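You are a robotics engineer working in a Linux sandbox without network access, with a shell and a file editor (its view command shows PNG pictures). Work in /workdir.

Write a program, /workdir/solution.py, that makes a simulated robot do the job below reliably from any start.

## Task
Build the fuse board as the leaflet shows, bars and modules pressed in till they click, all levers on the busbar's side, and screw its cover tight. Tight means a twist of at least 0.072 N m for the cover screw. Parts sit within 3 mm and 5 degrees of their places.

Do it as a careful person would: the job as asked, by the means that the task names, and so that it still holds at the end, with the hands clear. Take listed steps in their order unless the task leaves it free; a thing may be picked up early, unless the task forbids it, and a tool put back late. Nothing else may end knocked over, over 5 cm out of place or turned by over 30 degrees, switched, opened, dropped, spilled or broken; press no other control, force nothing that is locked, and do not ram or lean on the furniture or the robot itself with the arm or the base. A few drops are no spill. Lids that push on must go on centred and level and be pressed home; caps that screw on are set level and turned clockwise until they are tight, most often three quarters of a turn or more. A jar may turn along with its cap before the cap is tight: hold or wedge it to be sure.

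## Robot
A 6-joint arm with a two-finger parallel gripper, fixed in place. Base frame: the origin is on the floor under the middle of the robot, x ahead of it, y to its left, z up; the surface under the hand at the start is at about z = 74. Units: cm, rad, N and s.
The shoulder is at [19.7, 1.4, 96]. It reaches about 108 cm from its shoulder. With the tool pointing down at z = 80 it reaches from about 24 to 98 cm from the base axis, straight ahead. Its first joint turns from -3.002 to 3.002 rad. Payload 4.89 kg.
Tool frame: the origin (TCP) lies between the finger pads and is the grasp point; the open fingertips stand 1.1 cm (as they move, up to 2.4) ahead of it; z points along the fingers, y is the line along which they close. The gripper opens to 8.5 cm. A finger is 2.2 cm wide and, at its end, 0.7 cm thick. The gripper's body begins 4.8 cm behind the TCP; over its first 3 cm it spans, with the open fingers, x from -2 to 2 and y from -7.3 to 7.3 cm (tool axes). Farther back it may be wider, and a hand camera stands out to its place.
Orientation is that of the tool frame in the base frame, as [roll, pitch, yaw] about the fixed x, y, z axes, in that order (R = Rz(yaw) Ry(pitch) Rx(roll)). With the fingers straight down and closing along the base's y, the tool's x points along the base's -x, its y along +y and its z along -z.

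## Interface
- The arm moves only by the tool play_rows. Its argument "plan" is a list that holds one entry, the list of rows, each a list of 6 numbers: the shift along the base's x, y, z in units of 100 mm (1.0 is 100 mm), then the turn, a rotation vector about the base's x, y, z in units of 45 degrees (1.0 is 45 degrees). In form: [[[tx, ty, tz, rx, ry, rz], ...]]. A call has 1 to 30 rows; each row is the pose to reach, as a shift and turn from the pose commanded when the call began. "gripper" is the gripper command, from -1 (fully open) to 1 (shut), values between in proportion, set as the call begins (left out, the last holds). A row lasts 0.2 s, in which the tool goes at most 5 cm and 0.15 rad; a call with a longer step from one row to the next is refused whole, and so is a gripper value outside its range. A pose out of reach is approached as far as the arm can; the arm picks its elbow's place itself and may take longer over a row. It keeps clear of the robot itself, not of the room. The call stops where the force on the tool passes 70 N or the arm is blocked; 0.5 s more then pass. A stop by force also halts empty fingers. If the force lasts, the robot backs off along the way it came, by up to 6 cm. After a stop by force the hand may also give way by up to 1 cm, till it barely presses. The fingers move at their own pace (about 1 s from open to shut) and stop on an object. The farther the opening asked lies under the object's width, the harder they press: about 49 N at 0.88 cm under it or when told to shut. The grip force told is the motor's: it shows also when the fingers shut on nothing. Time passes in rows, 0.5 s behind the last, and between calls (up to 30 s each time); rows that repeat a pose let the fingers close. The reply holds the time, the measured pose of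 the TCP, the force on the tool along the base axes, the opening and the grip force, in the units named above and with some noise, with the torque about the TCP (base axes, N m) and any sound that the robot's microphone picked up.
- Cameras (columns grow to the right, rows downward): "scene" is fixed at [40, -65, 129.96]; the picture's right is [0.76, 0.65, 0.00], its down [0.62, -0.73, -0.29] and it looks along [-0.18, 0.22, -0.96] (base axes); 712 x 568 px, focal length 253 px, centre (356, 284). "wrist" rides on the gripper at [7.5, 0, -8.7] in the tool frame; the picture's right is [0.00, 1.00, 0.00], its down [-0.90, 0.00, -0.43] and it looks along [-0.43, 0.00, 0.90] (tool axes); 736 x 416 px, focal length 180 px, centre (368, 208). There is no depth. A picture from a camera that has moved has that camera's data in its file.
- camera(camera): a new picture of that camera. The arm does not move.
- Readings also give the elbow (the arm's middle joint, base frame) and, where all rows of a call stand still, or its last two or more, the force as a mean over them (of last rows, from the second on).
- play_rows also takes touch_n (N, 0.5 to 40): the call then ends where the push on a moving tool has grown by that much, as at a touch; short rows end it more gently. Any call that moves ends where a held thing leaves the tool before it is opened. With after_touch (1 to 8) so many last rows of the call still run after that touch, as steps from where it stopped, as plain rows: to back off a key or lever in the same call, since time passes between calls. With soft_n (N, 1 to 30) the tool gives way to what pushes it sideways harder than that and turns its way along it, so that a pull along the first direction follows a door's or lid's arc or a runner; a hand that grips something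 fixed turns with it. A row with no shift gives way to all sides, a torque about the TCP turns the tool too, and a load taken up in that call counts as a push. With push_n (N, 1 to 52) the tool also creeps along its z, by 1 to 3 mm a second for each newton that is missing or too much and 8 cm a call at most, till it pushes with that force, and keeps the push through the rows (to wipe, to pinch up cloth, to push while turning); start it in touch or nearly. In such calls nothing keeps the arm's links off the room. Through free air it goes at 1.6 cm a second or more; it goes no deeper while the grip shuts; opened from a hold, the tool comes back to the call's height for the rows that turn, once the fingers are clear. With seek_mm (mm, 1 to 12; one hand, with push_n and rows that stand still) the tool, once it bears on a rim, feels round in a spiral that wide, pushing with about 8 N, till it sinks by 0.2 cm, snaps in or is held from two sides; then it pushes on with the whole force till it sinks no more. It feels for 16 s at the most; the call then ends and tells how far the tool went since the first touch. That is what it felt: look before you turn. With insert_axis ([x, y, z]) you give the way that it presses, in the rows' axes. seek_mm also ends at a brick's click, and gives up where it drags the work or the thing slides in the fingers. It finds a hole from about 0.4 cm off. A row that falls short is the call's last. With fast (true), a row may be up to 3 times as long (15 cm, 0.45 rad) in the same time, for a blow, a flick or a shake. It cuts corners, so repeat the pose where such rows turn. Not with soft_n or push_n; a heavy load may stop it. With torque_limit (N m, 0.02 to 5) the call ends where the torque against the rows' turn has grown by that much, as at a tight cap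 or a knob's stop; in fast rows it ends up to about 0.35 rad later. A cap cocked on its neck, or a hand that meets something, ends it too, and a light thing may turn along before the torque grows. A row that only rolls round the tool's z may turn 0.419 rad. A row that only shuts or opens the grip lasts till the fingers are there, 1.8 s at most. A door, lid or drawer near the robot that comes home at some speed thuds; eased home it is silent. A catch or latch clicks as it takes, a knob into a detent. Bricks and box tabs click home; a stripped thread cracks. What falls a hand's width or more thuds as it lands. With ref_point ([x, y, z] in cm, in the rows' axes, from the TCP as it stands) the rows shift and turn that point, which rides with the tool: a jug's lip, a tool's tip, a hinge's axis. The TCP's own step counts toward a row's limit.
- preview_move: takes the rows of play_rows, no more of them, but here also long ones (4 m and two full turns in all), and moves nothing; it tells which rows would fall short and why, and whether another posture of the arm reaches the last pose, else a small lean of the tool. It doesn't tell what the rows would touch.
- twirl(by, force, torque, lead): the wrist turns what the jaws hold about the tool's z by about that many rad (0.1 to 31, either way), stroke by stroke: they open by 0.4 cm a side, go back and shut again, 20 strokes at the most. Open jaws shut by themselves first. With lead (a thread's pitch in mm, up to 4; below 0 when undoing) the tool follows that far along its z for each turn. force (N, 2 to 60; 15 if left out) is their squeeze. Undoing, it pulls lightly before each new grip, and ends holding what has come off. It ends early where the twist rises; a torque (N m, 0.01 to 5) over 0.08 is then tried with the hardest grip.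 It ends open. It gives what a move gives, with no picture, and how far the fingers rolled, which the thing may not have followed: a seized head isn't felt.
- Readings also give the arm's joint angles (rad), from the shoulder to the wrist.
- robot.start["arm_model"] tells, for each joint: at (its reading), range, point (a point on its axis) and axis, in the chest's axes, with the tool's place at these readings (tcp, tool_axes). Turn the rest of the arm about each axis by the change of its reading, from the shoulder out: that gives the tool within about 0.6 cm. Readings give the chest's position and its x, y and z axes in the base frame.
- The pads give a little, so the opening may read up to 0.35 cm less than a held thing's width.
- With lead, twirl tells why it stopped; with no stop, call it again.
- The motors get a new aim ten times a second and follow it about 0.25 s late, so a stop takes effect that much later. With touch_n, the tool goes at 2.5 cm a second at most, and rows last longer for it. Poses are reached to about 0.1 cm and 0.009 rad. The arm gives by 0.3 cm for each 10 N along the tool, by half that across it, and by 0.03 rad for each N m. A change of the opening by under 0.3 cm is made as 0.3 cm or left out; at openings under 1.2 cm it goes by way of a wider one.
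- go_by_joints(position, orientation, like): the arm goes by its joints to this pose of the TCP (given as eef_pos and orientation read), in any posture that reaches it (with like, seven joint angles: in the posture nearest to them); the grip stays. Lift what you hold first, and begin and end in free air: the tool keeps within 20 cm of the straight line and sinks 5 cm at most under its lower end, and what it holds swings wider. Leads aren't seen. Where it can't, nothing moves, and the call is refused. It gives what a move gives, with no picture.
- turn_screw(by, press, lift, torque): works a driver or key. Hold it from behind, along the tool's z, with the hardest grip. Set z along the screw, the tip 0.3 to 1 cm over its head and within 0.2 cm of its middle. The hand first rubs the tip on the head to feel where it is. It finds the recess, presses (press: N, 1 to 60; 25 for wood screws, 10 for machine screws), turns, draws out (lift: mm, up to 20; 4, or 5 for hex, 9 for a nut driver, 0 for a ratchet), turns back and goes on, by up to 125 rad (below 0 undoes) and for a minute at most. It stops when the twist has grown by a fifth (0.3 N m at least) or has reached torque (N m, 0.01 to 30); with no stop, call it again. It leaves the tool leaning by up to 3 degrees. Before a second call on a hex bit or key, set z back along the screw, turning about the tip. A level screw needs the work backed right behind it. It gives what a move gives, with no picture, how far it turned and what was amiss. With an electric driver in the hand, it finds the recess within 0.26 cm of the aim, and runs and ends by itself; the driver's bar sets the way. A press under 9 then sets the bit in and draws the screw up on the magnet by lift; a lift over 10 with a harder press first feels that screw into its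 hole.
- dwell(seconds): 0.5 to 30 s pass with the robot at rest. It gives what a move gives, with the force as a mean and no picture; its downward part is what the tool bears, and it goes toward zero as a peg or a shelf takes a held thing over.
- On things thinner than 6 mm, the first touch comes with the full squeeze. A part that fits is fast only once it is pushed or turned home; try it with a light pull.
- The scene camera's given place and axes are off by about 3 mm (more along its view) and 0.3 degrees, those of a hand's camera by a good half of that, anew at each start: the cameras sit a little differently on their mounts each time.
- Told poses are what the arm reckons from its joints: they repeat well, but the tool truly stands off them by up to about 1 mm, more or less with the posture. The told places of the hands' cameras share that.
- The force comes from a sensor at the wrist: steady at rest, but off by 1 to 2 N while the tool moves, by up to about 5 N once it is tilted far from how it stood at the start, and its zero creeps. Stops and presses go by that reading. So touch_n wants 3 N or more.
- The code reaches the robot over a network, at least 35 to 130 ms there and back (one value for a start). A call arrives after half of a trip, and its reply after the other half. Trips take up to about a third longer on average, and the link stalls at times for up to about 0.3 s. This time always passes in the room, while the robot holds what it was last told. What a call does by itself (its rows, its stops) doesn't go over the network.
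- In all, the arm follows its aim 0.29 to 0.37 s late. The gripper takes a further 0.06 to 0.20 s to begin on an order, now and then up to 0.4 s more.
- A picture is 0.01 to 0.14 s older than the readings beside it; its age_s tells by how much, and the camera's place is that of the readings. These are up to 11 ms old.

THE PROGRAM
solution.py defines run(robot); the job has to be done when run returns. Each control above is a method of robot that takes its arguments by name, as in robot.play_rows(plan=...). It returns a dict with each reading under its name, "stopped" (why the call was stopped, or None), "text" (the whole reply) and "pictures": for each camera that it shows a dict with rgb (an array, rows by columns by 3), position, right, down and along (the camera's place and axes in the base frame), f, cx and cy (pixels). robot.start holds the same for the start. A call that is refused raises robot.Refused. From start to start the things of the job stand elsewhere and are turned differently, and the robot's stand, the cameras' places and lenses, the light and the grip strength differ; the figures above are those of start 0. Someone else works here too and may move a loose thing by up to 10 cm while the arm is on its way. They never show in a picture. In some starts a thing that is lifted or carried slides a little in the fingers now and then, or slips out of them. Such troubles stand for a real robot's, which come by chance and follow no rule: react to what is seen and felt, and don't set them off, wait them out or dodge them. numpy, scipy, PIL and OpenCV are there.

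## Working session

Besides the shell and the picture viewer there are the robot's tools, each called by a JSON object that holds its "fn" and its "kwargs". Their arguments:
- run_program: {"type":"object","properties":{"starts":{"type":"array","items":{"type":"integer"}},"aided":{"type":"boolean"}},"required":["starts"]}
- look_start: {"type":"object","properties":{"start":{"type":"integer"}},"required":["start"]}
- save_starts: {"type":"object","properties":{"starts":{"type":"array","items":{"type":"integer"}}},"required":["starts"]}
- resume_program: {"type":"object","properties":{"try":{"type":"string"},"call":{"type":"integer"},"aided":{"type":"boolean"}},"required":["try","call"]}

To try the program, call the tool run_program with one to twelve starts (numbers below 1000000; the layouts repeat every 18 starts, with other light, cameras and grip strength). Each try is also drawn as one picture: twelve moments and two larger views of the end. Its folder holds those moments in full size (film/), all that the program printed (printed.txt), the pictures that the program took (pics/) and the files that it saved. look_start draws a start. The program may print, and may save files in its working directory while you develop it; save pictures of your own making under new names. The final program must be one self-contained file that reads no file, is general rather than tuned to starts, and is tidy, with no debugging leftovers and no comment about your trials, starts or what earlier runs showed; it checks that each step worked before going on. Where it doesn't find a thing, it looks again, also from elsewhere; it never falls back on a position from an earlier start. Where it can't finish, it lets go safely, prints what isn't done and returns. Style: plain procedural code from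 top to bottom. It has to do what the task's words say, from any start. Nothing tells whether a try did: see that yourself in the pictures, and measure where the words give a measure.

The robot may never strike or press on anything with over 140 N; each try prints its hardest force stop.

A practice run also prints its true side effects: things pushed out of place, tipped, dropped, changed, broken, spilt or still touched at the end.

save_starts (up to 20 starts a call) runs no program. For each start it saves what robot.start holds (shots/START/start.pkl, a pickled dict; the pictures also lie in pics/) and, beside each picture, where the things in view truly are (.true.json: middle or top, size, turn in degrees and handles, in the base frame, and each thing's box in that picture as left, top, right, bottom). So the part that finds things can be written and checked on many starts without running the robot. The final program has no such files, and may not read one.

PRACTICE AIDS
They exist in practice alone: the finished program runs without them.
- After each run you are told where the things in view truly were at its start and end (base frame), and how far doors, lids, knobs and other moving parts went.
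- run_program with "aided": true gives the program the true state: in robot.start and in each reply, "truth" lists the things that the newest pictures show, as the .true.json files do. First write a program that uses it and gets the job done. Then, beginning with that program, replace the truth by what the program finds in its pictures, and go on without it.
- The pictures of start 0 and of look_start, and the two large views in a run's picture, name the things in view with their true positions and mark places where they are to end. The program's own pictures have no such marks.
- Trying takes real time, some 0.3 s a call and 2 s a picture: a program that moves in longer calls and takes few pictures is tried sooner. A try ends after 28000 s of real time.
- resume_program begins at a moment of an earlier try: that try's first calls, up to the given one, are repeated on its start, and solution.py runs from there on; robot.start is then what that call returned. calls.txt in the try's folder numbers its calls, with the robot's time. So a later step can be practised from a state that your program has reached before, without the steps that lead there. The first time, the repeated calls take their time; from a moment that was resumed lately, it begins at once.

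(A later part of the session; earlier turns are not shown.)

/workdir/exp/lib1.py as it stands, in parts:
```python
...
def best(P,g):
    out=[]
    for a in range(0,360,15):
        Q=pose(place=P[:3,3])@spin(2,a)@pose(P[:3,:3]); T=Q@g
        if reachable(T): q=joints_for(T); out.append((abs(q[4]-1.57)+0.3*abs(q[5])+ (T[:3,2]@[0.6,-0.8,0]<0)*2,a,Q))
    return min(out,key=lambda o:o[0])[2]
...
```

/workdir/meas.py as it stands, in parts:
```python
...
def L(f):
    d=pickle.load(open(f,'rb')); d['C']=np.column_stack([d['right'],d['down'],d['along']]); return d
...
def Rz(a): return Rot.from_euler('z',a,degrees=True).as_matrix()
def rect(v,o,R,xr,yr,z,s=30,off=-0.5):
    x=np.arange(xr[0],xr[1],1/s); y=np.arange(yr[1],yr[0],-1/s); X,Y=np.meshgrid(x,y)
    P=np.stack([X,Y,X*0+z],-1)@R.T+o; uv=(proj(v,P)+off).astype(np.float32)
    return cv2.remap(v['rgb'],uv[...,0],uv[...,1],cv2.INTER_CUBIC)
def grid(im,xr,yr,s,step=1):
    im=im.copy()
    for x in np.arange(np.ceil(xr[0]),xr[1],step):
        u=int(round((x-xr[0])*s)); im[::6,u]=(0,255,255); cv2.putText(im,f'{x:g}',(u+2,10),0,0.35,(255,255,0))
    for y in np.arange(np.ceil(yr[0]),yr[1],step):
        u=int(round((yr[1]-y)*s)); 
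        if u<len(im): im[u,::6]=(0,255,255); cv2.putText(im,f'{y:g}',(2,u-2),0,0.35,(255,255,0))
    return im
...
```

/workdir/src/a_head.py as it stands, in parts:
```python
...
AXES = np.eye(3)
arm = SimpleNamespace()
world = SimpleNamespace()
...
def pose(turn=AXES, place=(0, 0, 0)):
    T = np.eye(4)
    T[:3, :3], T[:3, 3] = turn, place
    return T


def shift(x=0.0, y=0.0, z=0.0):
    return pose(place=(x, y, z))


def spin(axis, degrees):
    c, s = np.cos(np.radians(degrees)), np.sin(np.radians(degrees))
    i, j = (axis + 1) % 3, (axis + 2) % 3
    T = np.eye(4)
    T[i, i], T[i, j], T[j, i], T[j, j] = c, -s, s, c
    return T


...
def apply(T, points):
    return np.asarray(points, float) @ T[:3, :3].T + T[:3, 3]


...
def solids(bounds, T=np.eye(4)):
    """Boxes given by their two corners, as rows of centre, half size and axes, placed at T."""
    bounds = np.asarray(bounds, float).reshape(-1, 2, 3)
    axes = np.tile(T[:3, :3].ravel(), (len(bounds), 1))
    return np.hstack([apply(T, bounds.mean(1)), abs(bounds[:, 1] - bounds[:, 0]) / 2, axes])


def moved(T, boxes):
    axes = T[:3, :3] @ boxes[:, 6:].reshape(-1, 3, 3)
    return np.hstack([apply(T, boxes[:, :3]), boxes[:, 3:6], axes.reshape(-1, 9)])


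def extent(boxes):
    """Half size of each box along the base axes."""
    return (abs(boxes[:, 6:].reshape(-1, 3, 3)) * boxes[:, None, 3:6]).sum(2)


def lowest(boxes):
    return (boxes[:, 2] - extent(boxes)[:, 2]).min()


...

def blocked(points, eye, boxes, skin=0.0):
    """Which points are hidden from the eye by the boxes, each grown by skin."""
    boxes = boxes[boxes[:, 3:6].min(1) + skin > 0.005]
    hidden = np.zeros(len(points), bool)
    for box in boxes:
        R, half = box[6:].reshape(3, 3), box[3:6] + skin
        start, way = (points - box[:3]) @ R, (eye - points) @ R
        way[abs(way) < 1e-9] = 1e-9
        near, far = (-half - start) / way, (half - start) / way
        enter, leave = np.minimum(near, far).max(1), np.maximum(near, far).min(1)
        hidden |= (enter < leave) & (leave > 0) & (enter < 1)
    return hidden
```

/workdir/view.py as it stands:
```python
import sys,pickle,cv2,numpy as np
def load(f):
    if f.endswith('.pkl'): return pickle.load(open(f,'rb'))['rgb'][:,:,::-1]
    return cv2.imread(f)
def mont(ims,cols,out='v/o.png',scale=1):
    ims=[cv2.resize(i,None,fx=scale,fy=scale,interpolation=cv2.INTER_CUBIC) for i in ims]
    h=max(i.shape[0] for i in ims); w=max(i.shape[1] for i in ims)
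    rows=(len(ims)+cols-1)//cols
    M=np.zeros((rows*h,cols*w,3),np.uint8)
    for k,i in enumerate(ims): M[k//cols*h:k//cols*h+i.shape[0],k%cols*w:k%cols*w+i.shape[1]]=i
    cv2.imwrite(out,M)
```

View /workdir/v/o.png

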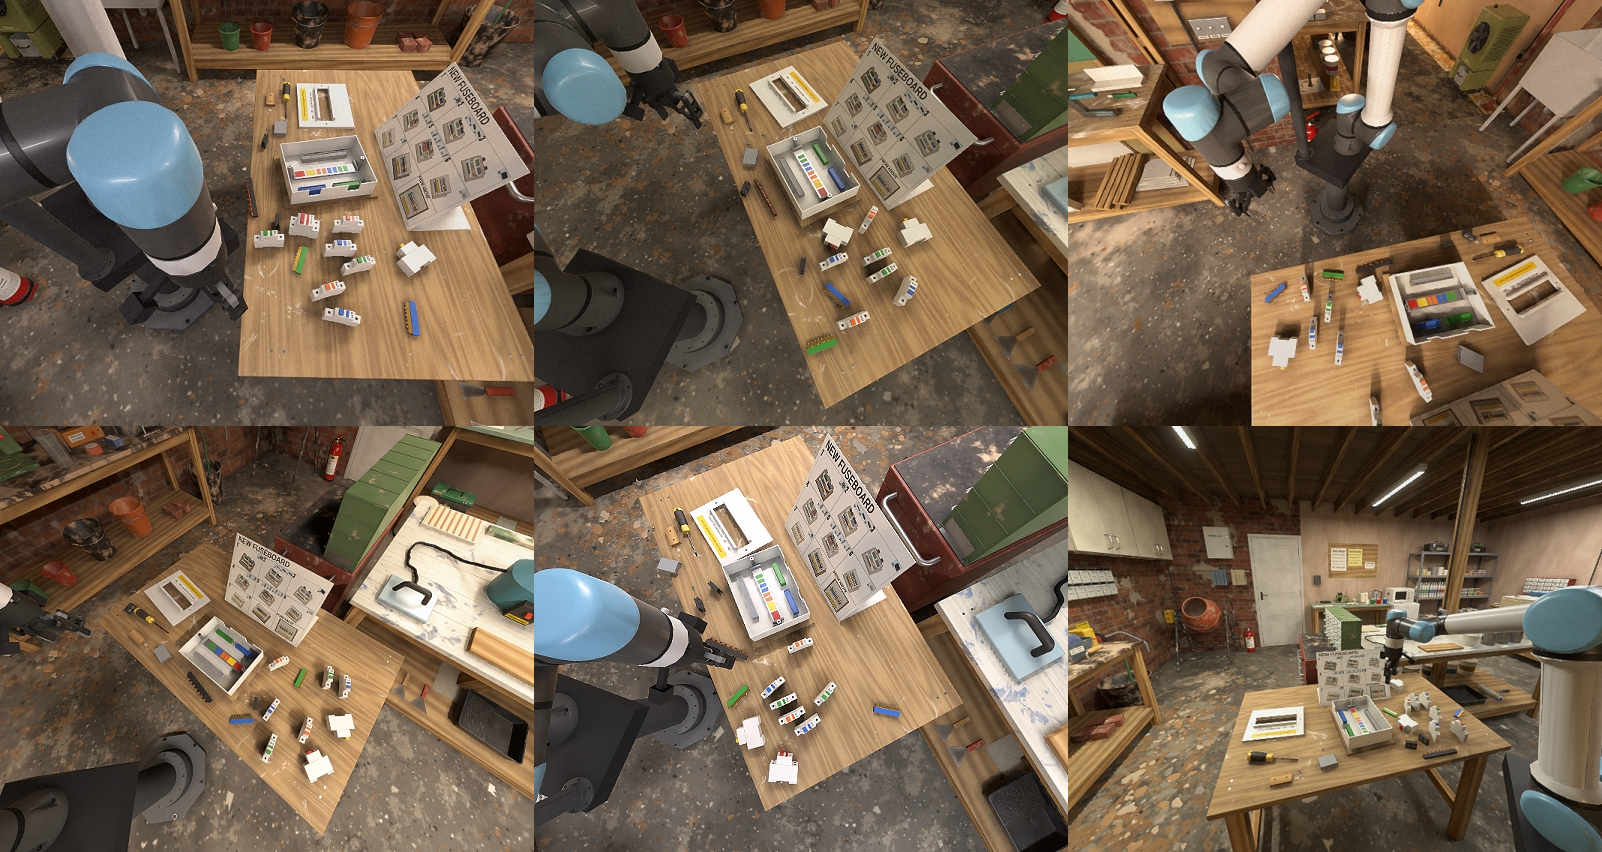

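```bash
cd /workdir && cat > lf.py <<'E'
from meas import *
from view import mont
import itertools
def tri(a,b,ua,ub):
    da=np.c_[(ua[:,0]+.5-a['cx'])/a['f'],(ua[:,1]+.5-a['cy'])/a['f'],np.ones(len(ua))]@a['C'].T
    db=np.c_[(ub[:,0]+.5-b['cx'])/b['f'],(ub[:,1]+.5-b['cy'])/b['f'],np.ones(len(ub))]@b['C'].T
    w=np.array(b['position'])-a['position']; n=np.cross(da,db); nn=(n*n).sum(1)
    s=(np.cross(w,db)*n).sum(1)/nn; t=(np.cross(w,da)*n).sum(1)/nn
    A=a['position']+s[:,None]*da; B=b['position']+t[:,None]*db
    return (A+B)/2,np.linalg.norm(A-B,axis=1),s
ims=[]
for d in sorted(glob.glob('runs/02[12]_start*')):
    vs=[L(f) for f in sorted(glob.glob(d+'/snap_s*.pkl'))]
    if len(vs)<3: continue
    case=[t for t in pickle.load(open(d+'/start.pkl','rb'))['truth'] if 'case' in t['name']][0]
    sift=cv2.SIFT_create(3000,contrastThreshold=0.02); K=[sift.detectAndCompute(cv2.resize(cv2.cvtColor(v['rgb'],cv2.COLOR_RGB2GRAY),None,fx=2,fy=2),None) for v in vs]
    P=[]
    for i,j in itertools.combinations(range(len(vs)),2):
        m=[a for a,b in cv2.BFMatcher().knnMatch(K[i][1],K[j][1],2) if a.distance<.75*b.distance]
        if not m: continue
        ua=np.array([K[i][0][a.queryIdx].pt for a in m])/2-.25; ub=np.array([K[j][0][a.trainIdx].pt for a in m])/2-.25
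        X,e,s=tri(vs[i],vs[j],ua,ub); ok=(e<.4)&(s>15)&(X[:,2]>78)&(X[:,2]<110)&(np.linalg.norm(X[:,:2]-case['centre'][:2],axis=1)<50); P.append(X[ok])
    P=np.vstack(P); rng=np.random.default_rng(0); best=None
    for _ in range(3000):
        a,b,c=P[rng.choice(len(P),3,replace=False)]; n=np.cross(b-a,c-a); n/=np.linalg.norm(n)+1e-9
        if not .2<abs(n[2])<.8: continue
        k=abs((P-a)@n)<.3
        if best is None or k.sum()>best.sum(): best=k
    Q=P[best]; c=Q.mean(0); n=np.linalg.svd(Q-c)[2][2]; n*=np.sign(n[2]); x=np.cross([0,0,1],n); x/=np.linalg.norm(x); y=np.cross(n,x)
    o=c-y*(c[2]-74)/y[2]; o=o+x*((np.array(case['centre'])-o)@x)
    print(d[5:],best.sum(),'lean from vertical',np.degrees(np.arcsin(n[2])).round(1),'facing',np.degrees(np.arctan2(n[1],n[0])).round(1),'foot',o.round(1),'dist to case',np.linalg.norm(o[:2]-case['centre'][:2]).round(1))
    v=min(vs,key=lambda v:abs((v['position']-c)@x))
    ims.append(grid(rect(v,o,np.column_stack([x,y,n]),(-36,36),(-4,42),0,6),(-36,36),(-4,42),6,10)[:,:,::-1])
mont(ims[:9],3)
E
python3 lf.py
```

```text
021_start18 370 lean from vertical 30.3 facing 138.4 foot [ 77.3 -61.1  74. ] dist to case 18.9
021_start19 262 lean from vertical 30.0 facing 137.7 foot [ 74.9 -51.   74. ] dist to case 21.8
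021_start20 636 lean from vertical 29.8 facing 138.6 foot [ 75.4 -48.7  74. ] dist to case 15.3
021_start21 873 lean from vertical 30.1 facing 137.9 foot [ 87.6 -62.6  74. ] dist to case 25.9
021_start22 281 lean from vertical 30.1 facing 131.4 foot [ 80.3 -55.2  74. ] dist to case 22.5
021_start24 441 lean from vertical 30.1 facing 134.8 foot [ 65.9 -62.1  74. ] dist to case 14.2
021_start25 239 lean from vertical 30.5 facing 139.9 foot [ 72.8 -47.5  74. ] dist to case 19.6
021_start26 247 lean from vertical 30.7 facing 132.6 foot [ 67.7 -56.2  74. ] dist to case 14.7
022_start27 340 lean from vertical 29.7 facing 136.0 foot [ 76.2 -57.1  74. ] dist to case 18.0
022_start28 325 lean from vertical 29.8 facing 132.8 foot [ 74.3 -66.   74. ] dist to case 19.8
022_start29 621 lean from vertical 30.0 facing 135.5 foot [ 80.9 -52.7  74. ] dist to case 24.5
022_start30 317 lean from vertical 30.4 facing 134.3 foot [ 77.5 -63.7  74. ] dist to case 17.3
022_start31 164 lean from vertical 30.0 facing 132.8 foot [ 85.1 -24.1  74. ] dist to case 17.8
022_start32 584 lean from vertical 29.9 facing 134.2 foot [ 77.  -46.1  74. ] dist to case 16.6
022_start33 368 lean from vertical 30.3 facing 131.4 foot [ 75.5 -51.5  74. ] dist to case 25.1
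022_start35 455 lean from vertical 30.0 facing 122.7 foot [ 57.1 -64.2  74. ] dist to case 19.1
```

View /workdir/v/o.png

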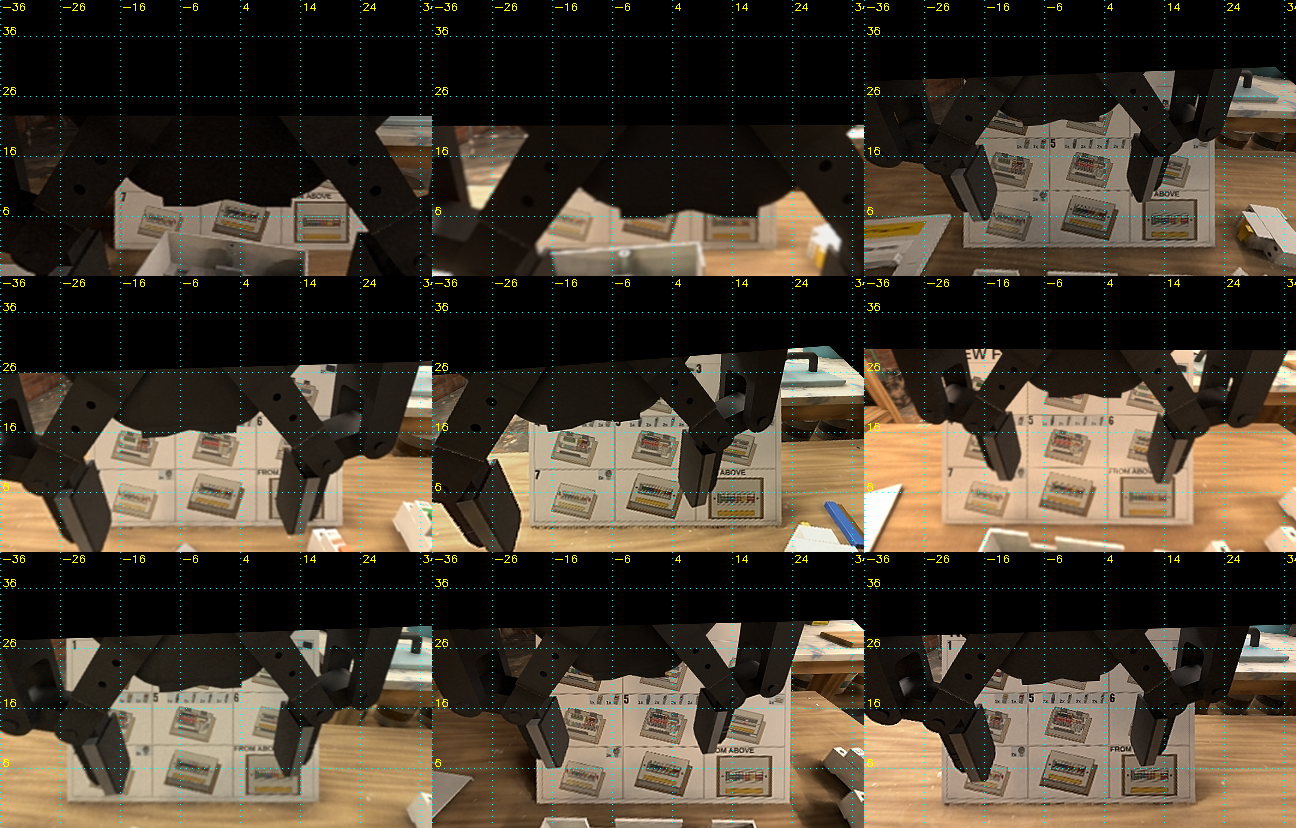

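```bash
cd /workdir && python3 - <<'E'
from view import *
from meas import *
ims=[load(f)[:260,130:610] for f in ['runs/021_start18/snap_c0.pkl','runs/021_start19/snap_c0.pkl','runs/022_start27/snap_c0.pkl','runs/022_start30/snap_c0.pkl']]
for d in ['runs/021_start18','runs/021_start20','runs/022_start28','runs/022_start31','runs/022_start27']:
    vs=[L(f) for f in sorted(glob.glob(d+'/snap_s*.pkl'))]
    cov=[t for t in pickle.load(open(d+'/start.pkl','rb'))['truth'] if 'cover' in t['name']][0]
    p=np.array([*cov['centre'][:2],74])+[-18,10,0]
    v=min(vs,key=lambda v:np.linalg.norm(v['position'][:2]-p[:2]))
    ims.append(rect(v,p,Rz(45),(-24,24),(-13,13),1,10)[:,:,::-1])
mont(ims,3)
E
```

```text
(no output)
```

View /workdir/v/o.png

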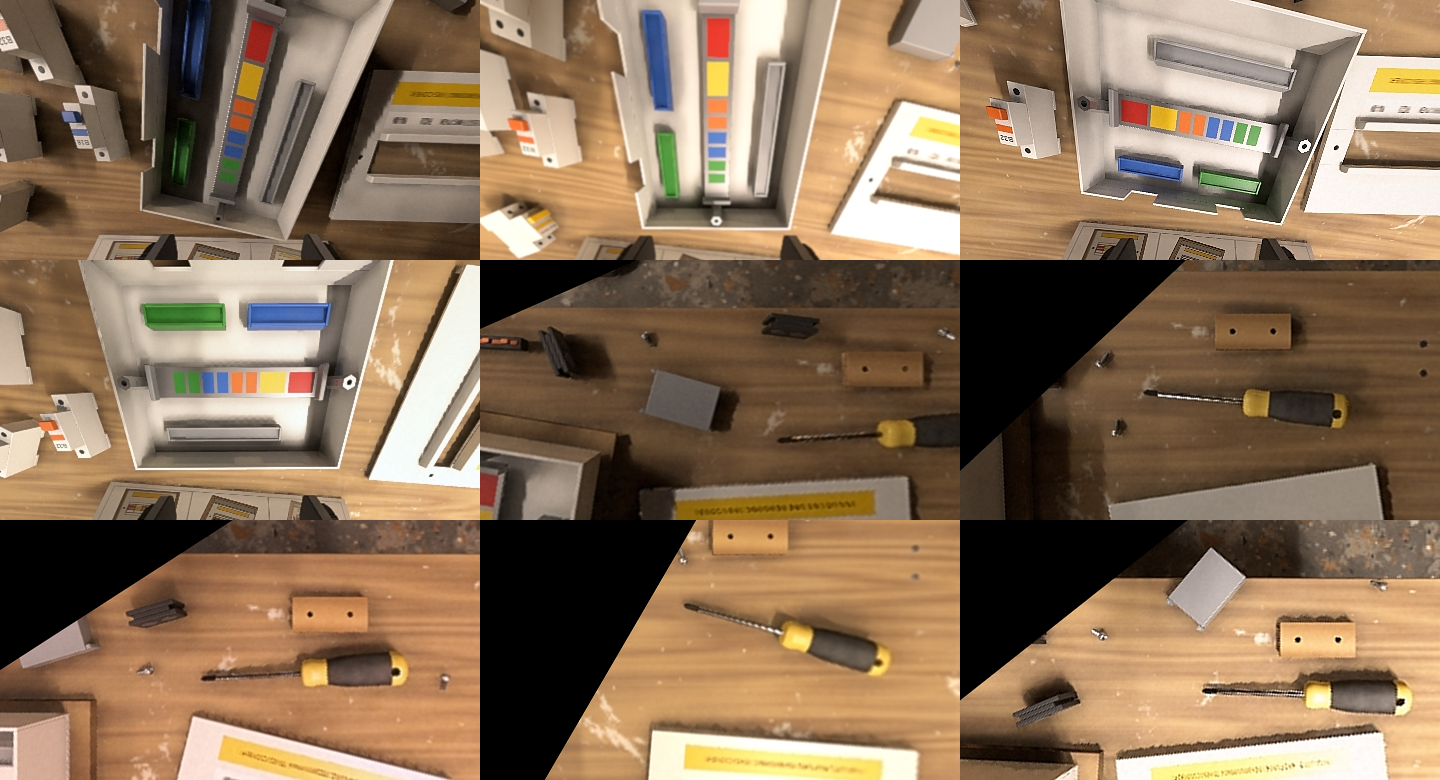

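```bash
cd /workdir
python3 - <<'E'
import re
s=open('/workdir/src/a_head.py').read()
i=s.index('def blocked')
s=s[:i]+'''def first_hit(starts, ways, boxes, skin=0.0):
    """For each ray, after how many lengths of its way it enters a box, and which box that is."""
    if not len(boxes):
        return np.full(len(ways), np.inf), np.zeros(len(ways), int)
    axes = boxes[:, 6:].reshape(-1, 3, 3).transpose(0, 2, 1)
    start = (axes @ np.atleast_2d(starts).T - axes @ boxes[:, :3, None]).astype(np.float32)
    pace = 1 / ((axes @ ways.T).astype(np.float32) + np.float32(1e-9))
    middle, spread = -start * pace, (boxes[:, 3:6, None] + skin).astype(np.float32) * abs(pace)
    enter, leave = (middle - spread).max(1), (middle + spread).min(1)
    enter[(enter >= leave) | (leave <= 0)] = np.inf
    return enter.min(0), enter.argmin(0)
'''
open('/workdir/src/a_head.py','w').write(s)
E
cat > src/c_parts.py <<'E'


# ---------------------------------------------------------------- the parts

WOOD, PALE, DARK, BLUE, GREEN, ORANGE, RED, YELLOW, BRASS, STEEL, UNSEEN = range(11)


def block(colour, x, y, z):
    """A coloured box. Each extent is a half size or a pair of bounds."""
    return colour, np.transpose([(-s, s) if np.isscalar(s) else sorted(s) for s in (x, y, z)])


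def decal(colour, x, y, z):
    return block(colour, x, y, (z - 0.04, z + 0.002))


def around(middle, half):
    return middle - half, middle + half


def mirrored(axis, *blocks):
    return list(blocks) + [(colour, np.sort(bounds * (1 - 2 * AXES[axis]), 0)) for colour, bounds in blocks]


def edges_of(colours, bounds, spacing):
    """Points along the edges that show, and the direction of the edge at each."""
    points, ways = [], []
    for low, high in bounds:
        for a, b, c in ((0, 1, 2), (1, 2, 0), (2, 0, 1)):
            if high[a] - low[a] < 0.25:
                continue
            count = max(1, int((high[a] - low[a]) / spacing))
            along = low[a] + (np.arange(count) + 0.5) / count * (high[a] - low[a])
            for u in (low[b], high[b]):
                for v in (low[c], high[c]):
                    on = along[:, None] * AXES[a] + u * AXES[b] + v * AXES[c]
                    probes = on[:, None, None] + 0.03 * np.array([[i * AXES[b] + j * AXES[c]] for i in (-1, 1) for j in (-1, 1)])
                    inside = ((probes > bounds[:, 0]) & (probes < bounds[:, 1])).all(3)
                    paint = np.where(inside.any(2), colours[::-1][inside[:, :, ::-1].argmax(2)], -1)
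                    filled, ordered = (paint >= 0).sum(1), np.sort(paint, 1)
                    shows = (filled % 2 == 1) | ((filled == 2) & (ordered[:, 2] != ordered[:, 3]))
                    points.append(on[shows])
                    ways.append(np.tile(AXES[a], (shows.sum(), 1)))
    return np.vstack(points), np.vstack(ways)


def kind_of(name, blocks, rests, grain=0.25):
    """A kind of thing: how it looks, the room that it takes, and the ways in which it can rest on the bench."""
    colours, bounds = np.array([b[0] for b in blocks]), np.array([b[1] for b in blocks])
    boxes, shown = solids(bounds), colours != UNSEEN
    bulk = boxes[boxes[:, 3:6].min(1) > 0.05]
    middle = (bounds.min((0, 1)) + bounds.max((0, 1))) / 2
    rests = [shift(*-apply(T, middle)[:2], T[2, 3] or -lowest(moved(T, bulk))) @ pose(T[:3, :3]) for T in rests]
    points, ways = edges_of(colours[shown], bounds[shown], 1.2 * grain)
    return SimpleNamespace(name=name, boxes=boxes[shown], colours=colours[shown], bulk=bulk, middle=middle, points=points, ways=ways,
                           radius=np.linalg.norm(bounds.max((0, 1)) - middle), rests=rests, grain=grain, grasps=[])


def module(name, half, colour):
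    return kind_of(name, [block(PALE, half, 4.09, (0.48, 4.68)), block(PALE, half, 2.22, (4.68, 7.0)),
                          *mirrored(1, block(PALE, half, (1.82, 4.09), (0, 0.48))),
                          block(colour, half - 0.21, (-1.5, -0.42), (7.0, 7.75)), decal(colour, half - 0.1, (0.2, 0.9), 7.0)],
                   [UPRIGHT, spin(1, 90), spin(1, -90)])


def bar(name, colour):
    return kind_of(name, [block(colour, 4.0, 0.6, (0, 1.5)), block(BRASS, 3.7, 0.45, (1.5, 2.4))], [UPRIGHT, spin(0, 90)])


def trough(colour, x, y, half):
    return ([block(colour, around(x, half + 0.22), around(y + s * 0.8, 0.11), (1.6, 3.7)) for s in (-1, 1)]
            + [block(colour, around(x + s * (half + 0.11), 0.11), around(y, 0.69), (1.6, 3.7)) for s in (-1, 1)]
            + [block(colour, around(x, half), around(y, 0.69), (1.6, 3.25))])


UPRIGHT = np.eye(4)
MARKS = [(GREEN, -7.2, 0.7), (GREEN, -5.4, 0.7), (BLUE, -3.6, 0.7), (BLUE, -1.8, 0.7),
         (ORANGE, 0, 0.7), (ORANGE, 1.8, 0.7), (YELLOW, 4.5, 1.6), (RED, 8.1, 1.6)]
CASE = kind_of("case", [
    block(WOOD, 15, 11.2, (0, 1.3)), block(PALE, 13, 10, (1.3, 1.6)), block(PALE, 13, (-10, -9.73), (1.6, 7.4)),
    block(PALE, 13, (9.73, 10), (1.6, 4.4)), block(PALE, 4.2, (9.73, 10), (4.4, 7.4)), block(PALE, 10, 1.7, (1.6, 3.04)),
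    *mirrored(0, block(PALE, (12.73, 13), 9.73, (1.6, 7.4)), block(PALE, (7.8, 13), (9.73, 10), (4.4, 7.4)),
              block(PALE, (10, 10.57), 1.9, (1.6, 4.55)), block(UNSEEN, around(11.7, 0.5), 0.5, (1.6, 7.4))),
    *trough(GREEN, -5.6, 6.6, 4.1), *trough(BLUE, 5.6, 6.6, 4.1), *trough(PALE, -1.8, -6.6, 7.59),
    *[decal(colour, around(x, half), 1.2, 3.04) for colour, x, half in MARKS]], [UPRIGHT], 0.5)
COVER = kind_of("cover", [
    *mirrored(1, block(PALE, 13.42, (2.42, 10.4), (0.8, 1.1)), block(PALE, 10, (2.43, 3.31), (1.1, 2.6)),
              block(PALE, 13.42, (10.15, 10.4), (0, 0.8))),
    *mirrored(0, block(PALE, (10.09, 13.42), 2.42, (0.8, 1.1)), block(PALE, (13.17, 13.42), 10.15, (0, 0.8))),
    decal(YELLOW, 10.05, (-9.32, -6.81), 1.1)], [UPRIGHT], 0.5)
BUSBAR = kind_of("busbar", [
    block(DARK, 7.5, 0.6, (0, 1.6)), block(ORANGE, 7.2, 0.25, (1.6, 1.9)), block(UNSEEN, 7.5, 0.6, (1.6, 2.6)),
    *[block(ORANGE, around(1.8 * k - 6.3, 0.27), 0.25, (1.9, 2.6)) for k in range(8)]], [UPRIGHT, spin(0, 90), spin(1, 90)])
ENTRY = kind_of("cable entry", [*mirrored(1, block(DARK, 2.3, (0.22, 0.69), (0, 3.4))), block(DARK, 1.71, 0.22, (0.4, 3.4))],
                [UPRIGHT, spin(0, 90)])
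BLANK = kind_of("blanking module", [block(PALE, 0.88, 2.22, (0.48, 6.95)), *mirrored(1, block(PALE, 0.88, (1.82, 2.22), (0, 0.48)))],
                [UPRIGHT, spin(1, 90)])
EARTH_BAR, NEUTRAL_BAR = bar("earth bar", GREEN), bar("neutral bar", BLUE)
MAIN_SWITCH, LEAKAGE_SWITCH = module("main switch", 1.78, RED), module("earth leakage switch", 1.78, YELLOW)
ORANGE_BREAKER, BLUE_BREAKER, GREEN_BREAKER = (module(name + " lever breaker", 0.88, colour)
                                               for name, colour in (("orange", ORANGE), ("blue", BLUE), ("green", GREEN)))
SCREW = kind_of("screw", [block(STEEL, 0.02, 0.4, 0.155), block(STEEL, 0.02, 0.2, (-1.355, -0.155)),
                          block(UNSEEN, 0.4, 0.4, 0.155), block(UNSEEN, 0.2, 0.2, (-1.355, -0.155))],
                [shift(z=0.42) @ spin(1, 80.5)], 0.08)
DRIVER = kind_of("screwdriver", [
    block(STEEL, 0.02, 0.25, (0, 10.2)), block(YELLOW, 0.02, 1.3, (10.2, 12.7)), block(DARK, 0.02, 1.55, (12.7, 19.2)),
    block(YELLOW, 0.02, 1.4, (19.2, 20.7)), block(UNSEEN, 0.25, 0.25, (0, 10.2)), block(UNSEEN, 1.6, 1.6, (10.2, 20.7))],
    [shift(z=0.535) @ spin(1, 86.9)], 0.35)
SCREW_STAND = kind_of("screw stand", [block(WOOD, 3.7, 1.7, (0, 1.5)), *mirrored(0, decal(DARK, around(2, 0.25), 0.25, 1.5))], [UPRIGHT])
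LEAFLET = kind_of("leaflet", [block(PALE, 21, (0, 33), (-0.4, 0))], [spin(0, 60)], 1.0)
E
cat > dev.py <<'E'
import glob,pickle,sys,time
import numpy as np
src=''.join(open(f).read() for f in sorted(glob.glob('/workdir/src/*.py')))
exec(compile(src,'solution','exec'),globals())
from view import mont
arm.base=np.array([6,0,96.]); world.bench=74.0
RUNS={int(d.split('start')[1])%18:d for d in sorted(glob.glob('/workdir/runs/02[12]_start*')) if len(glob.glob(d+'/snap_c*'))}
KIND={'fuse board case':CASE,'fuse board cover':COVER,'busbar':BUSBAR,'cable entry':ENTRY,'blanking module':BLANK,'earth bar':EARTH_BAR,'neutral bar':NEUTRAL_BAR,'main switch':MAIN_SWITCH,'earth leakage switch':LEAKAGE_SWITCH,'orange lever breaker':ORANGE_BREAKER,'blue lever breaker':BLUE_BREAKER,'green lever breaker':GREEN_BREAKER}
def P(f): return pickle.load(open(f,'rb'))
E
cat > st1.py <<'E'
from dev import *
from meas import L,proj
rows=[]
for lay,d in sorted(RUNS.items()):
    tr=P(d+'/start.pkl')['truth']; B=[];C=[];N=[]
    for t in tr:
        k=KIND[t['name']]
        if t['tilt']==0: T=shift(*t['centre'][:2],74)@spin(2,t['yaw']); B.append(moved(T,k.boxes)); C+=list(k.colours); N+=[t['name']]*len(k.colours)
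        elif 'bar' in t['name']:
            T=shift(*t['centre'][:2],74)@spin(2,t['yaw']); B.append(solids([(-3.5,-.25,0),(3.5,.25,1.2)],T)); C.append(k.colours[0]); N.append(t['name'])
        else:
            T=shift(*t['centre'][:2],74); B.append(solids([(-1.3,-1.3,0),(1.3,1.3,2*(t['centre'][2]-74))],T)); C.append(PALE); N.append(t['name'])
    B=np.vstack(B); C=np.array(C); N=np.array(N)
    hull=cv2.convexHull(np.float32([t['centre'][:2] for t in tr]))
    out=[]
    for f in sorted(glob.glob(d+'/snap_s*.pkl')):
        v=L(f); u,w=np.meshgrid(np.arange(190,546),np.arange(0,226)); ways=np.stack([(u+.5-368)/v['f'],(w+.5-208)/v['f'],u*0+1.],-1).reshape(-1,3)@v['C'].T
        near=np.linalg.norm(B[:,:2]-v['position'][:2],axis=1)<45
        res=[first_hit(np.array(v['position']),ways[i:i+8000],B[near]) for i in range(0,len(ways),8000)]
        t=np.concatenate([r[0] for r in res]); i=np.concatenate([r[1] for r in res]); idx=np.flatnonzero(near)[i]
        lab=np.where(np.isfinite(t),C[idx],-1)
        G=v['position']+ways*((74-v['position'][2])/ways[:,2])[:,None]
        m=np.zeros((400,400),np.uint8); cv2.fillConvexPoly(m,np.int32((hull[:,0]+[0,120])*2),1)
        gi=np.clip(np.int32((G[:,:2]+[0,120])*2),0,399); inside=m[gi[:,1],gi[:,0]]>0
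        far=np.min([np.linalg.norm(G[:,:2]-t_['centre'][:2],axis=1) for t_ in tr],0)>6
        lab[(lab<0)&inside&far]=WOOD
        H=v['position']+ways*np.where(np.isfinite(t),t,0)[:,None]; top=(abs(H[:,2]-(B[idx,2]+extent(B)[idx,2]))<.01)|(lab==WOOD)
        code=(lab*2+top).reshape(u.shape).astype(np.float32); k=np.ones((3,3),np.uint8); pure=(cv2.erode(code,k)==cv2.dilate(code,k)).ravel()&(lab>=0)&(np.linalg.norm(G[:,:2]-v['position'][:2],axis=1)<32)
        out.append(dict(f=f,uv=np.c_[u.ravel(),w.ravel()][pure],lab=lab[pure],top=top[pure],name=np.where(np.isfinite(t),N[idx],'bench')[pure]))
    rows.append((lay,out))
pickle.dump(rows,open('v/labels.pkl','wb'))
E
time python3 st1.py; cat > st2.py <<'E'
from dev import *
rows=P('v/labels.pkl'); names='WOOD PALE DARK BLUE GREEN ORANGE RED YELLOW'.split()
for lay,out in rows:
    X=np.vstack([P(o['f'])['rgb'][o['uv'][:,1],o['uv'][:,0]] for o in out]).astype(float); lab=np.concatenate([o['lab'] for o in out]); top=np.concatenate([o['top'] for o in out])
    F=np.log(X+6); ab=np.c_[F[:,0]-F[:,1],F[:,2]-F[:,1]]; w=np.median(ab[lab==0],0)
    print(lay,np.median(X[lab==0],0),w.round(2),' '.join(f"{names[c][:3]}{(np.median(ab[(lab==c)&top],0)-w).round(2)}" for c in range(1,8) if ((lab==c)&top).any()),'side',(np.median(ab[(lab==1)&~top],0)-w).round(2))
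E
python3 st2.py
```

```text
0 [125.  92.  61.] [ 0.29 -0.38] PAL[-0.19  0.28] DAR[-0.15  0.27] BLU[-0.65  0.91] GRE[-0.92 -0.5 ] ORA[ 0.46 -0.34] RED[1.05 0.16] YEL[ 0.01 -1.22] side [-0.16  0.25]
1 [213. 162. 110.] [ 0.26 -0.38] PAL[-0.24  0.33] DAR[-0.12  0.27] BLU[-0.53  0.78] GRE[-0.68 -0.32] ORA[0.15 0.05] RED[0.65 0.2 ] YEL[-0.22 -0.09] side [-0.14  0.23]
2 [105.  79.  54.] [ 0.27 -0.37] PAL[-0.19  0.28] DAR[-0.17  0.29] BLU[-0.68  0.91] GRE[-0.87 -0.44] ORA[ 0.47 -0.45] RED[1.08 0.12] YEL[-0.   -1.15] side [-0.16  0.23]
3 [208. 160. 106.] [ 0.25 -0.39] PAL[-0.2   0.31] DAR[-0.12  0.27] BLU[-0.5   0.79] GRE[-0.65 -0.22] ORA[0.18 0.02] RED[0.95 0.19] YEL[-0.22 -0.27] side [-0.15  0.25]
4 [194. 156. 103.] [ 0.22 -0.39] PAL[-0.22  0.35] DAR[-0.13  0.27] BLU[-0.53  0.78] GRE[-0.67 -0.28] ORA[ 0.22 -0.09] RED[0.66 0.21] YEL[-0.21 -0.12] side [-0.16  0.24]
6 [189. 135.  84.] [ 0.32 -0.44] PAL[-0.21  0.3 ] DAR[-0.15  0.29] BLU[-0.34  0.66] GRE[-0.68 -0.26] ORA[ 0.28 -0.16] RED[0.64 0.23] YEL[-0.19 -0.31] side [-0.16  0.26]
7 [170. 137.  91.] [ 0.21 -0.38] PAL[-0.19  0.29] DAR[-0.16  0.29] BLU[-0.44  0.74] GRE[-0.66 -0.23] ORA[ 0.31 -0.05] RED[0.76 0.22] YEL[-0.09 -0.47] side [-0.16  0.25]
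8 [120.  89.  59.] [ 0.28 -0.4 ] PAL[-0.19  0.29] DAR[-0.15  0.28] BLU[-0.68  0.91] GRE[-0.74 -0.34] ORA[ 0.48 -0.45] RED[1.08 0.15] YEL[ 0.01 -1.3 ] side [-0.17  0.25]
9 [196. 151. 106.] [ 0.25 -0.33] PAL[-0.21  0.3 ] DAR[-0.14  0.27] BLU[-0.46  0.72] GRE[-0.62 -0.19] ORA[ 0.2  -0.05] RED[0.64 0.23] YEL[-0.15 -0.36] side [-0.15  0.23]
10 [174. 122.  83.] [ 0.34 -0.36] PAL[-0.2  0.3] DAR[-0.15  0.29] BLU[-0.53  0.81] GRE[-0.67 -0.26] ORA[ 0.35 -0.18] RED[0.77 0.23] YEL[-0.15 -0.42] side [-0.16  0.25]
11 [181. 144. 100.] [ 0.22 -0.34] PAL[-0.2   0.31] DAR[-0.15  0.29] BLU[-0.55  0.82] GRE[-0.7  -0.29] ORA[ 0.22 -0.04] RED[0.76 0.21] YEL[-0.17 -0.32] side [-0.15  0.24]
12 [215. 168. 116.] [ 0.24 -0.36] PAL[-0.24  0.32] DAR[-0.12  0.26] BLU[-0.49  0.76] GRE[-0.76 -0.4 ] ORA[0.08 0.05] RED[0.42 0.24] YEL[-0.24 -0.03] side [-0.14  0.23]
13 [186. 140.  92.] [ 0.28 -0.39] PAL[-0.2   0.28] DAR[-0.15  0.27] BLU[-0.5  0.8] GRE[-0.81 -0.4 ] ORA[ 0.31 -0.17] RED[0.8  0.22] YEL[-0.13 -0.48] side [-0.16  0.24]
14 [150. 116.  76.] [ 0.24 -0.41] PAL[-0.19  0.29] DAR[-0.15  0.29] BLU[-0.58  0.85] GRE[-0.7  -0.27] ORA[ 0.41 -0.24] RED[1.   0.18] YEL[-0.02 -0.89] side [-0.15  0.24]
15 [217. 168. 111.] [ 0.25 -0.39] PAL[-0.25  0.36] DAR[-0.15  0.29] BLU[-0.44  0.75] GRE[-0.71 -0.31] ORA[ 0.2 -0.1] RED[0.28 0.28] YEL[-0.25 -0.2 ] side [-0.14  0.23]
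17 [159. 122.  79.] [ 0.25 -0.41] PAL[-0.19  0.3 ] DAR[-0.14  0.29] BLU[-0.58  0.84] GRE[-0.7  -0.27] ORA[ 0.4  -0.25] RED[0.28 0.27] YEL[-0.12 -0.26] side [-0.16  0.26]
real	0m12.583s
user	0m22.395s
sys	0m1.549s
```

```bash
cd /workdir && cat > st3.py <<'E'
from dev import *
rows=P('v/labels.pkl')
cols={0:(60,120,170),1:(255,255,255),2:(110,110,110),3:(255,120,0),4:(0,255,0),5:(0,150,255),6:(0,0,255),7:(0,255,255)}
A=np.zeros((600,700,3),np.uint8); Bm=np.zeros((600,700,3),np.uint8); rng=np.random.default_rng(0); allr=[]
for lay,out in rows:
    X=[];Lr=[]
    for o in out:
        im=P(o['f'])['rgb'].astype(np.float32); X.append(im[o['uv'][:,1],o['uv'][:,0]])
    lab=np.concatenate([o['lab'] for o in out]); top=np.concatenate([o['top'] for o in out]); X=np.vstack(X)
    w=np.median((X/(X[:,1:2]+1))[lab==0],0); gain=np.array([1.21,1,.74])/w; X=X*gain
    for o in out:
        im=P(o['f'])['rgb'].astype(np.float32)*gain.astype(np.float32); hsv=cv2.cvtColor(im,cv2.COLOR_RGB2HSV)
        m=((abs(hsv[...,0]-33)<10)&(abs(hsv[...,1]-.4)<.12)).astype(np.float32); g=im.mean(2)
        loc=(cv2.GaussianBlur(m*g,(0,0),20)+.003*np.median(g[m>0]))/(cv2.GaussianBlur(m,(0,0),20)+.003); Lr.append((g/loc)[o['uv'][:,1],o['uv'][:,0]])
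    Lr=np.concatenate(Lr); hsv=cv2.cvtColor(np.float32(X)[None],cv2.COLOR_RGB2HSV)[0]; h=(hsv[:,0]+60)%360
    for c in range(8):
        i=np.flatnonzero((lab==c)&(top|(c<3))); 
        if not len(i): continue
        i=rng.choice(i,400)
        hh=np.interp(h[i],[0,40,130,360],[0,40,500,699]); A[np.int32(599-hsv[i,1]*599),np.int32(hh)]=cols[c]
        if c<3: Bm[np.int32(599-hsv[i,1]*599),np.int32(np.clip(Lr[i]*300,0,699))]=cols[c]
for hv in (0,20,40,60,120,220): x=int(np.interp(hv+60,[0,40,130,360],[0,40,500,699])); A[::8,x]=(255,0,255); cv2.putText(A,str(hv),(x,12),0,.4,(255,0,255))
for s in np.arange(.1,1,.1): A[int(599-s*599),::10]=(255,0,255); Bm[int(599-s*599),::10]=(255,0,255)
Bm[::8,150]=Bm[::8,300]=Bm[::8,450]=(255,0,255)
mont([A,Bm],2)
E
python3 st3.py
```

```text
(no output)
```

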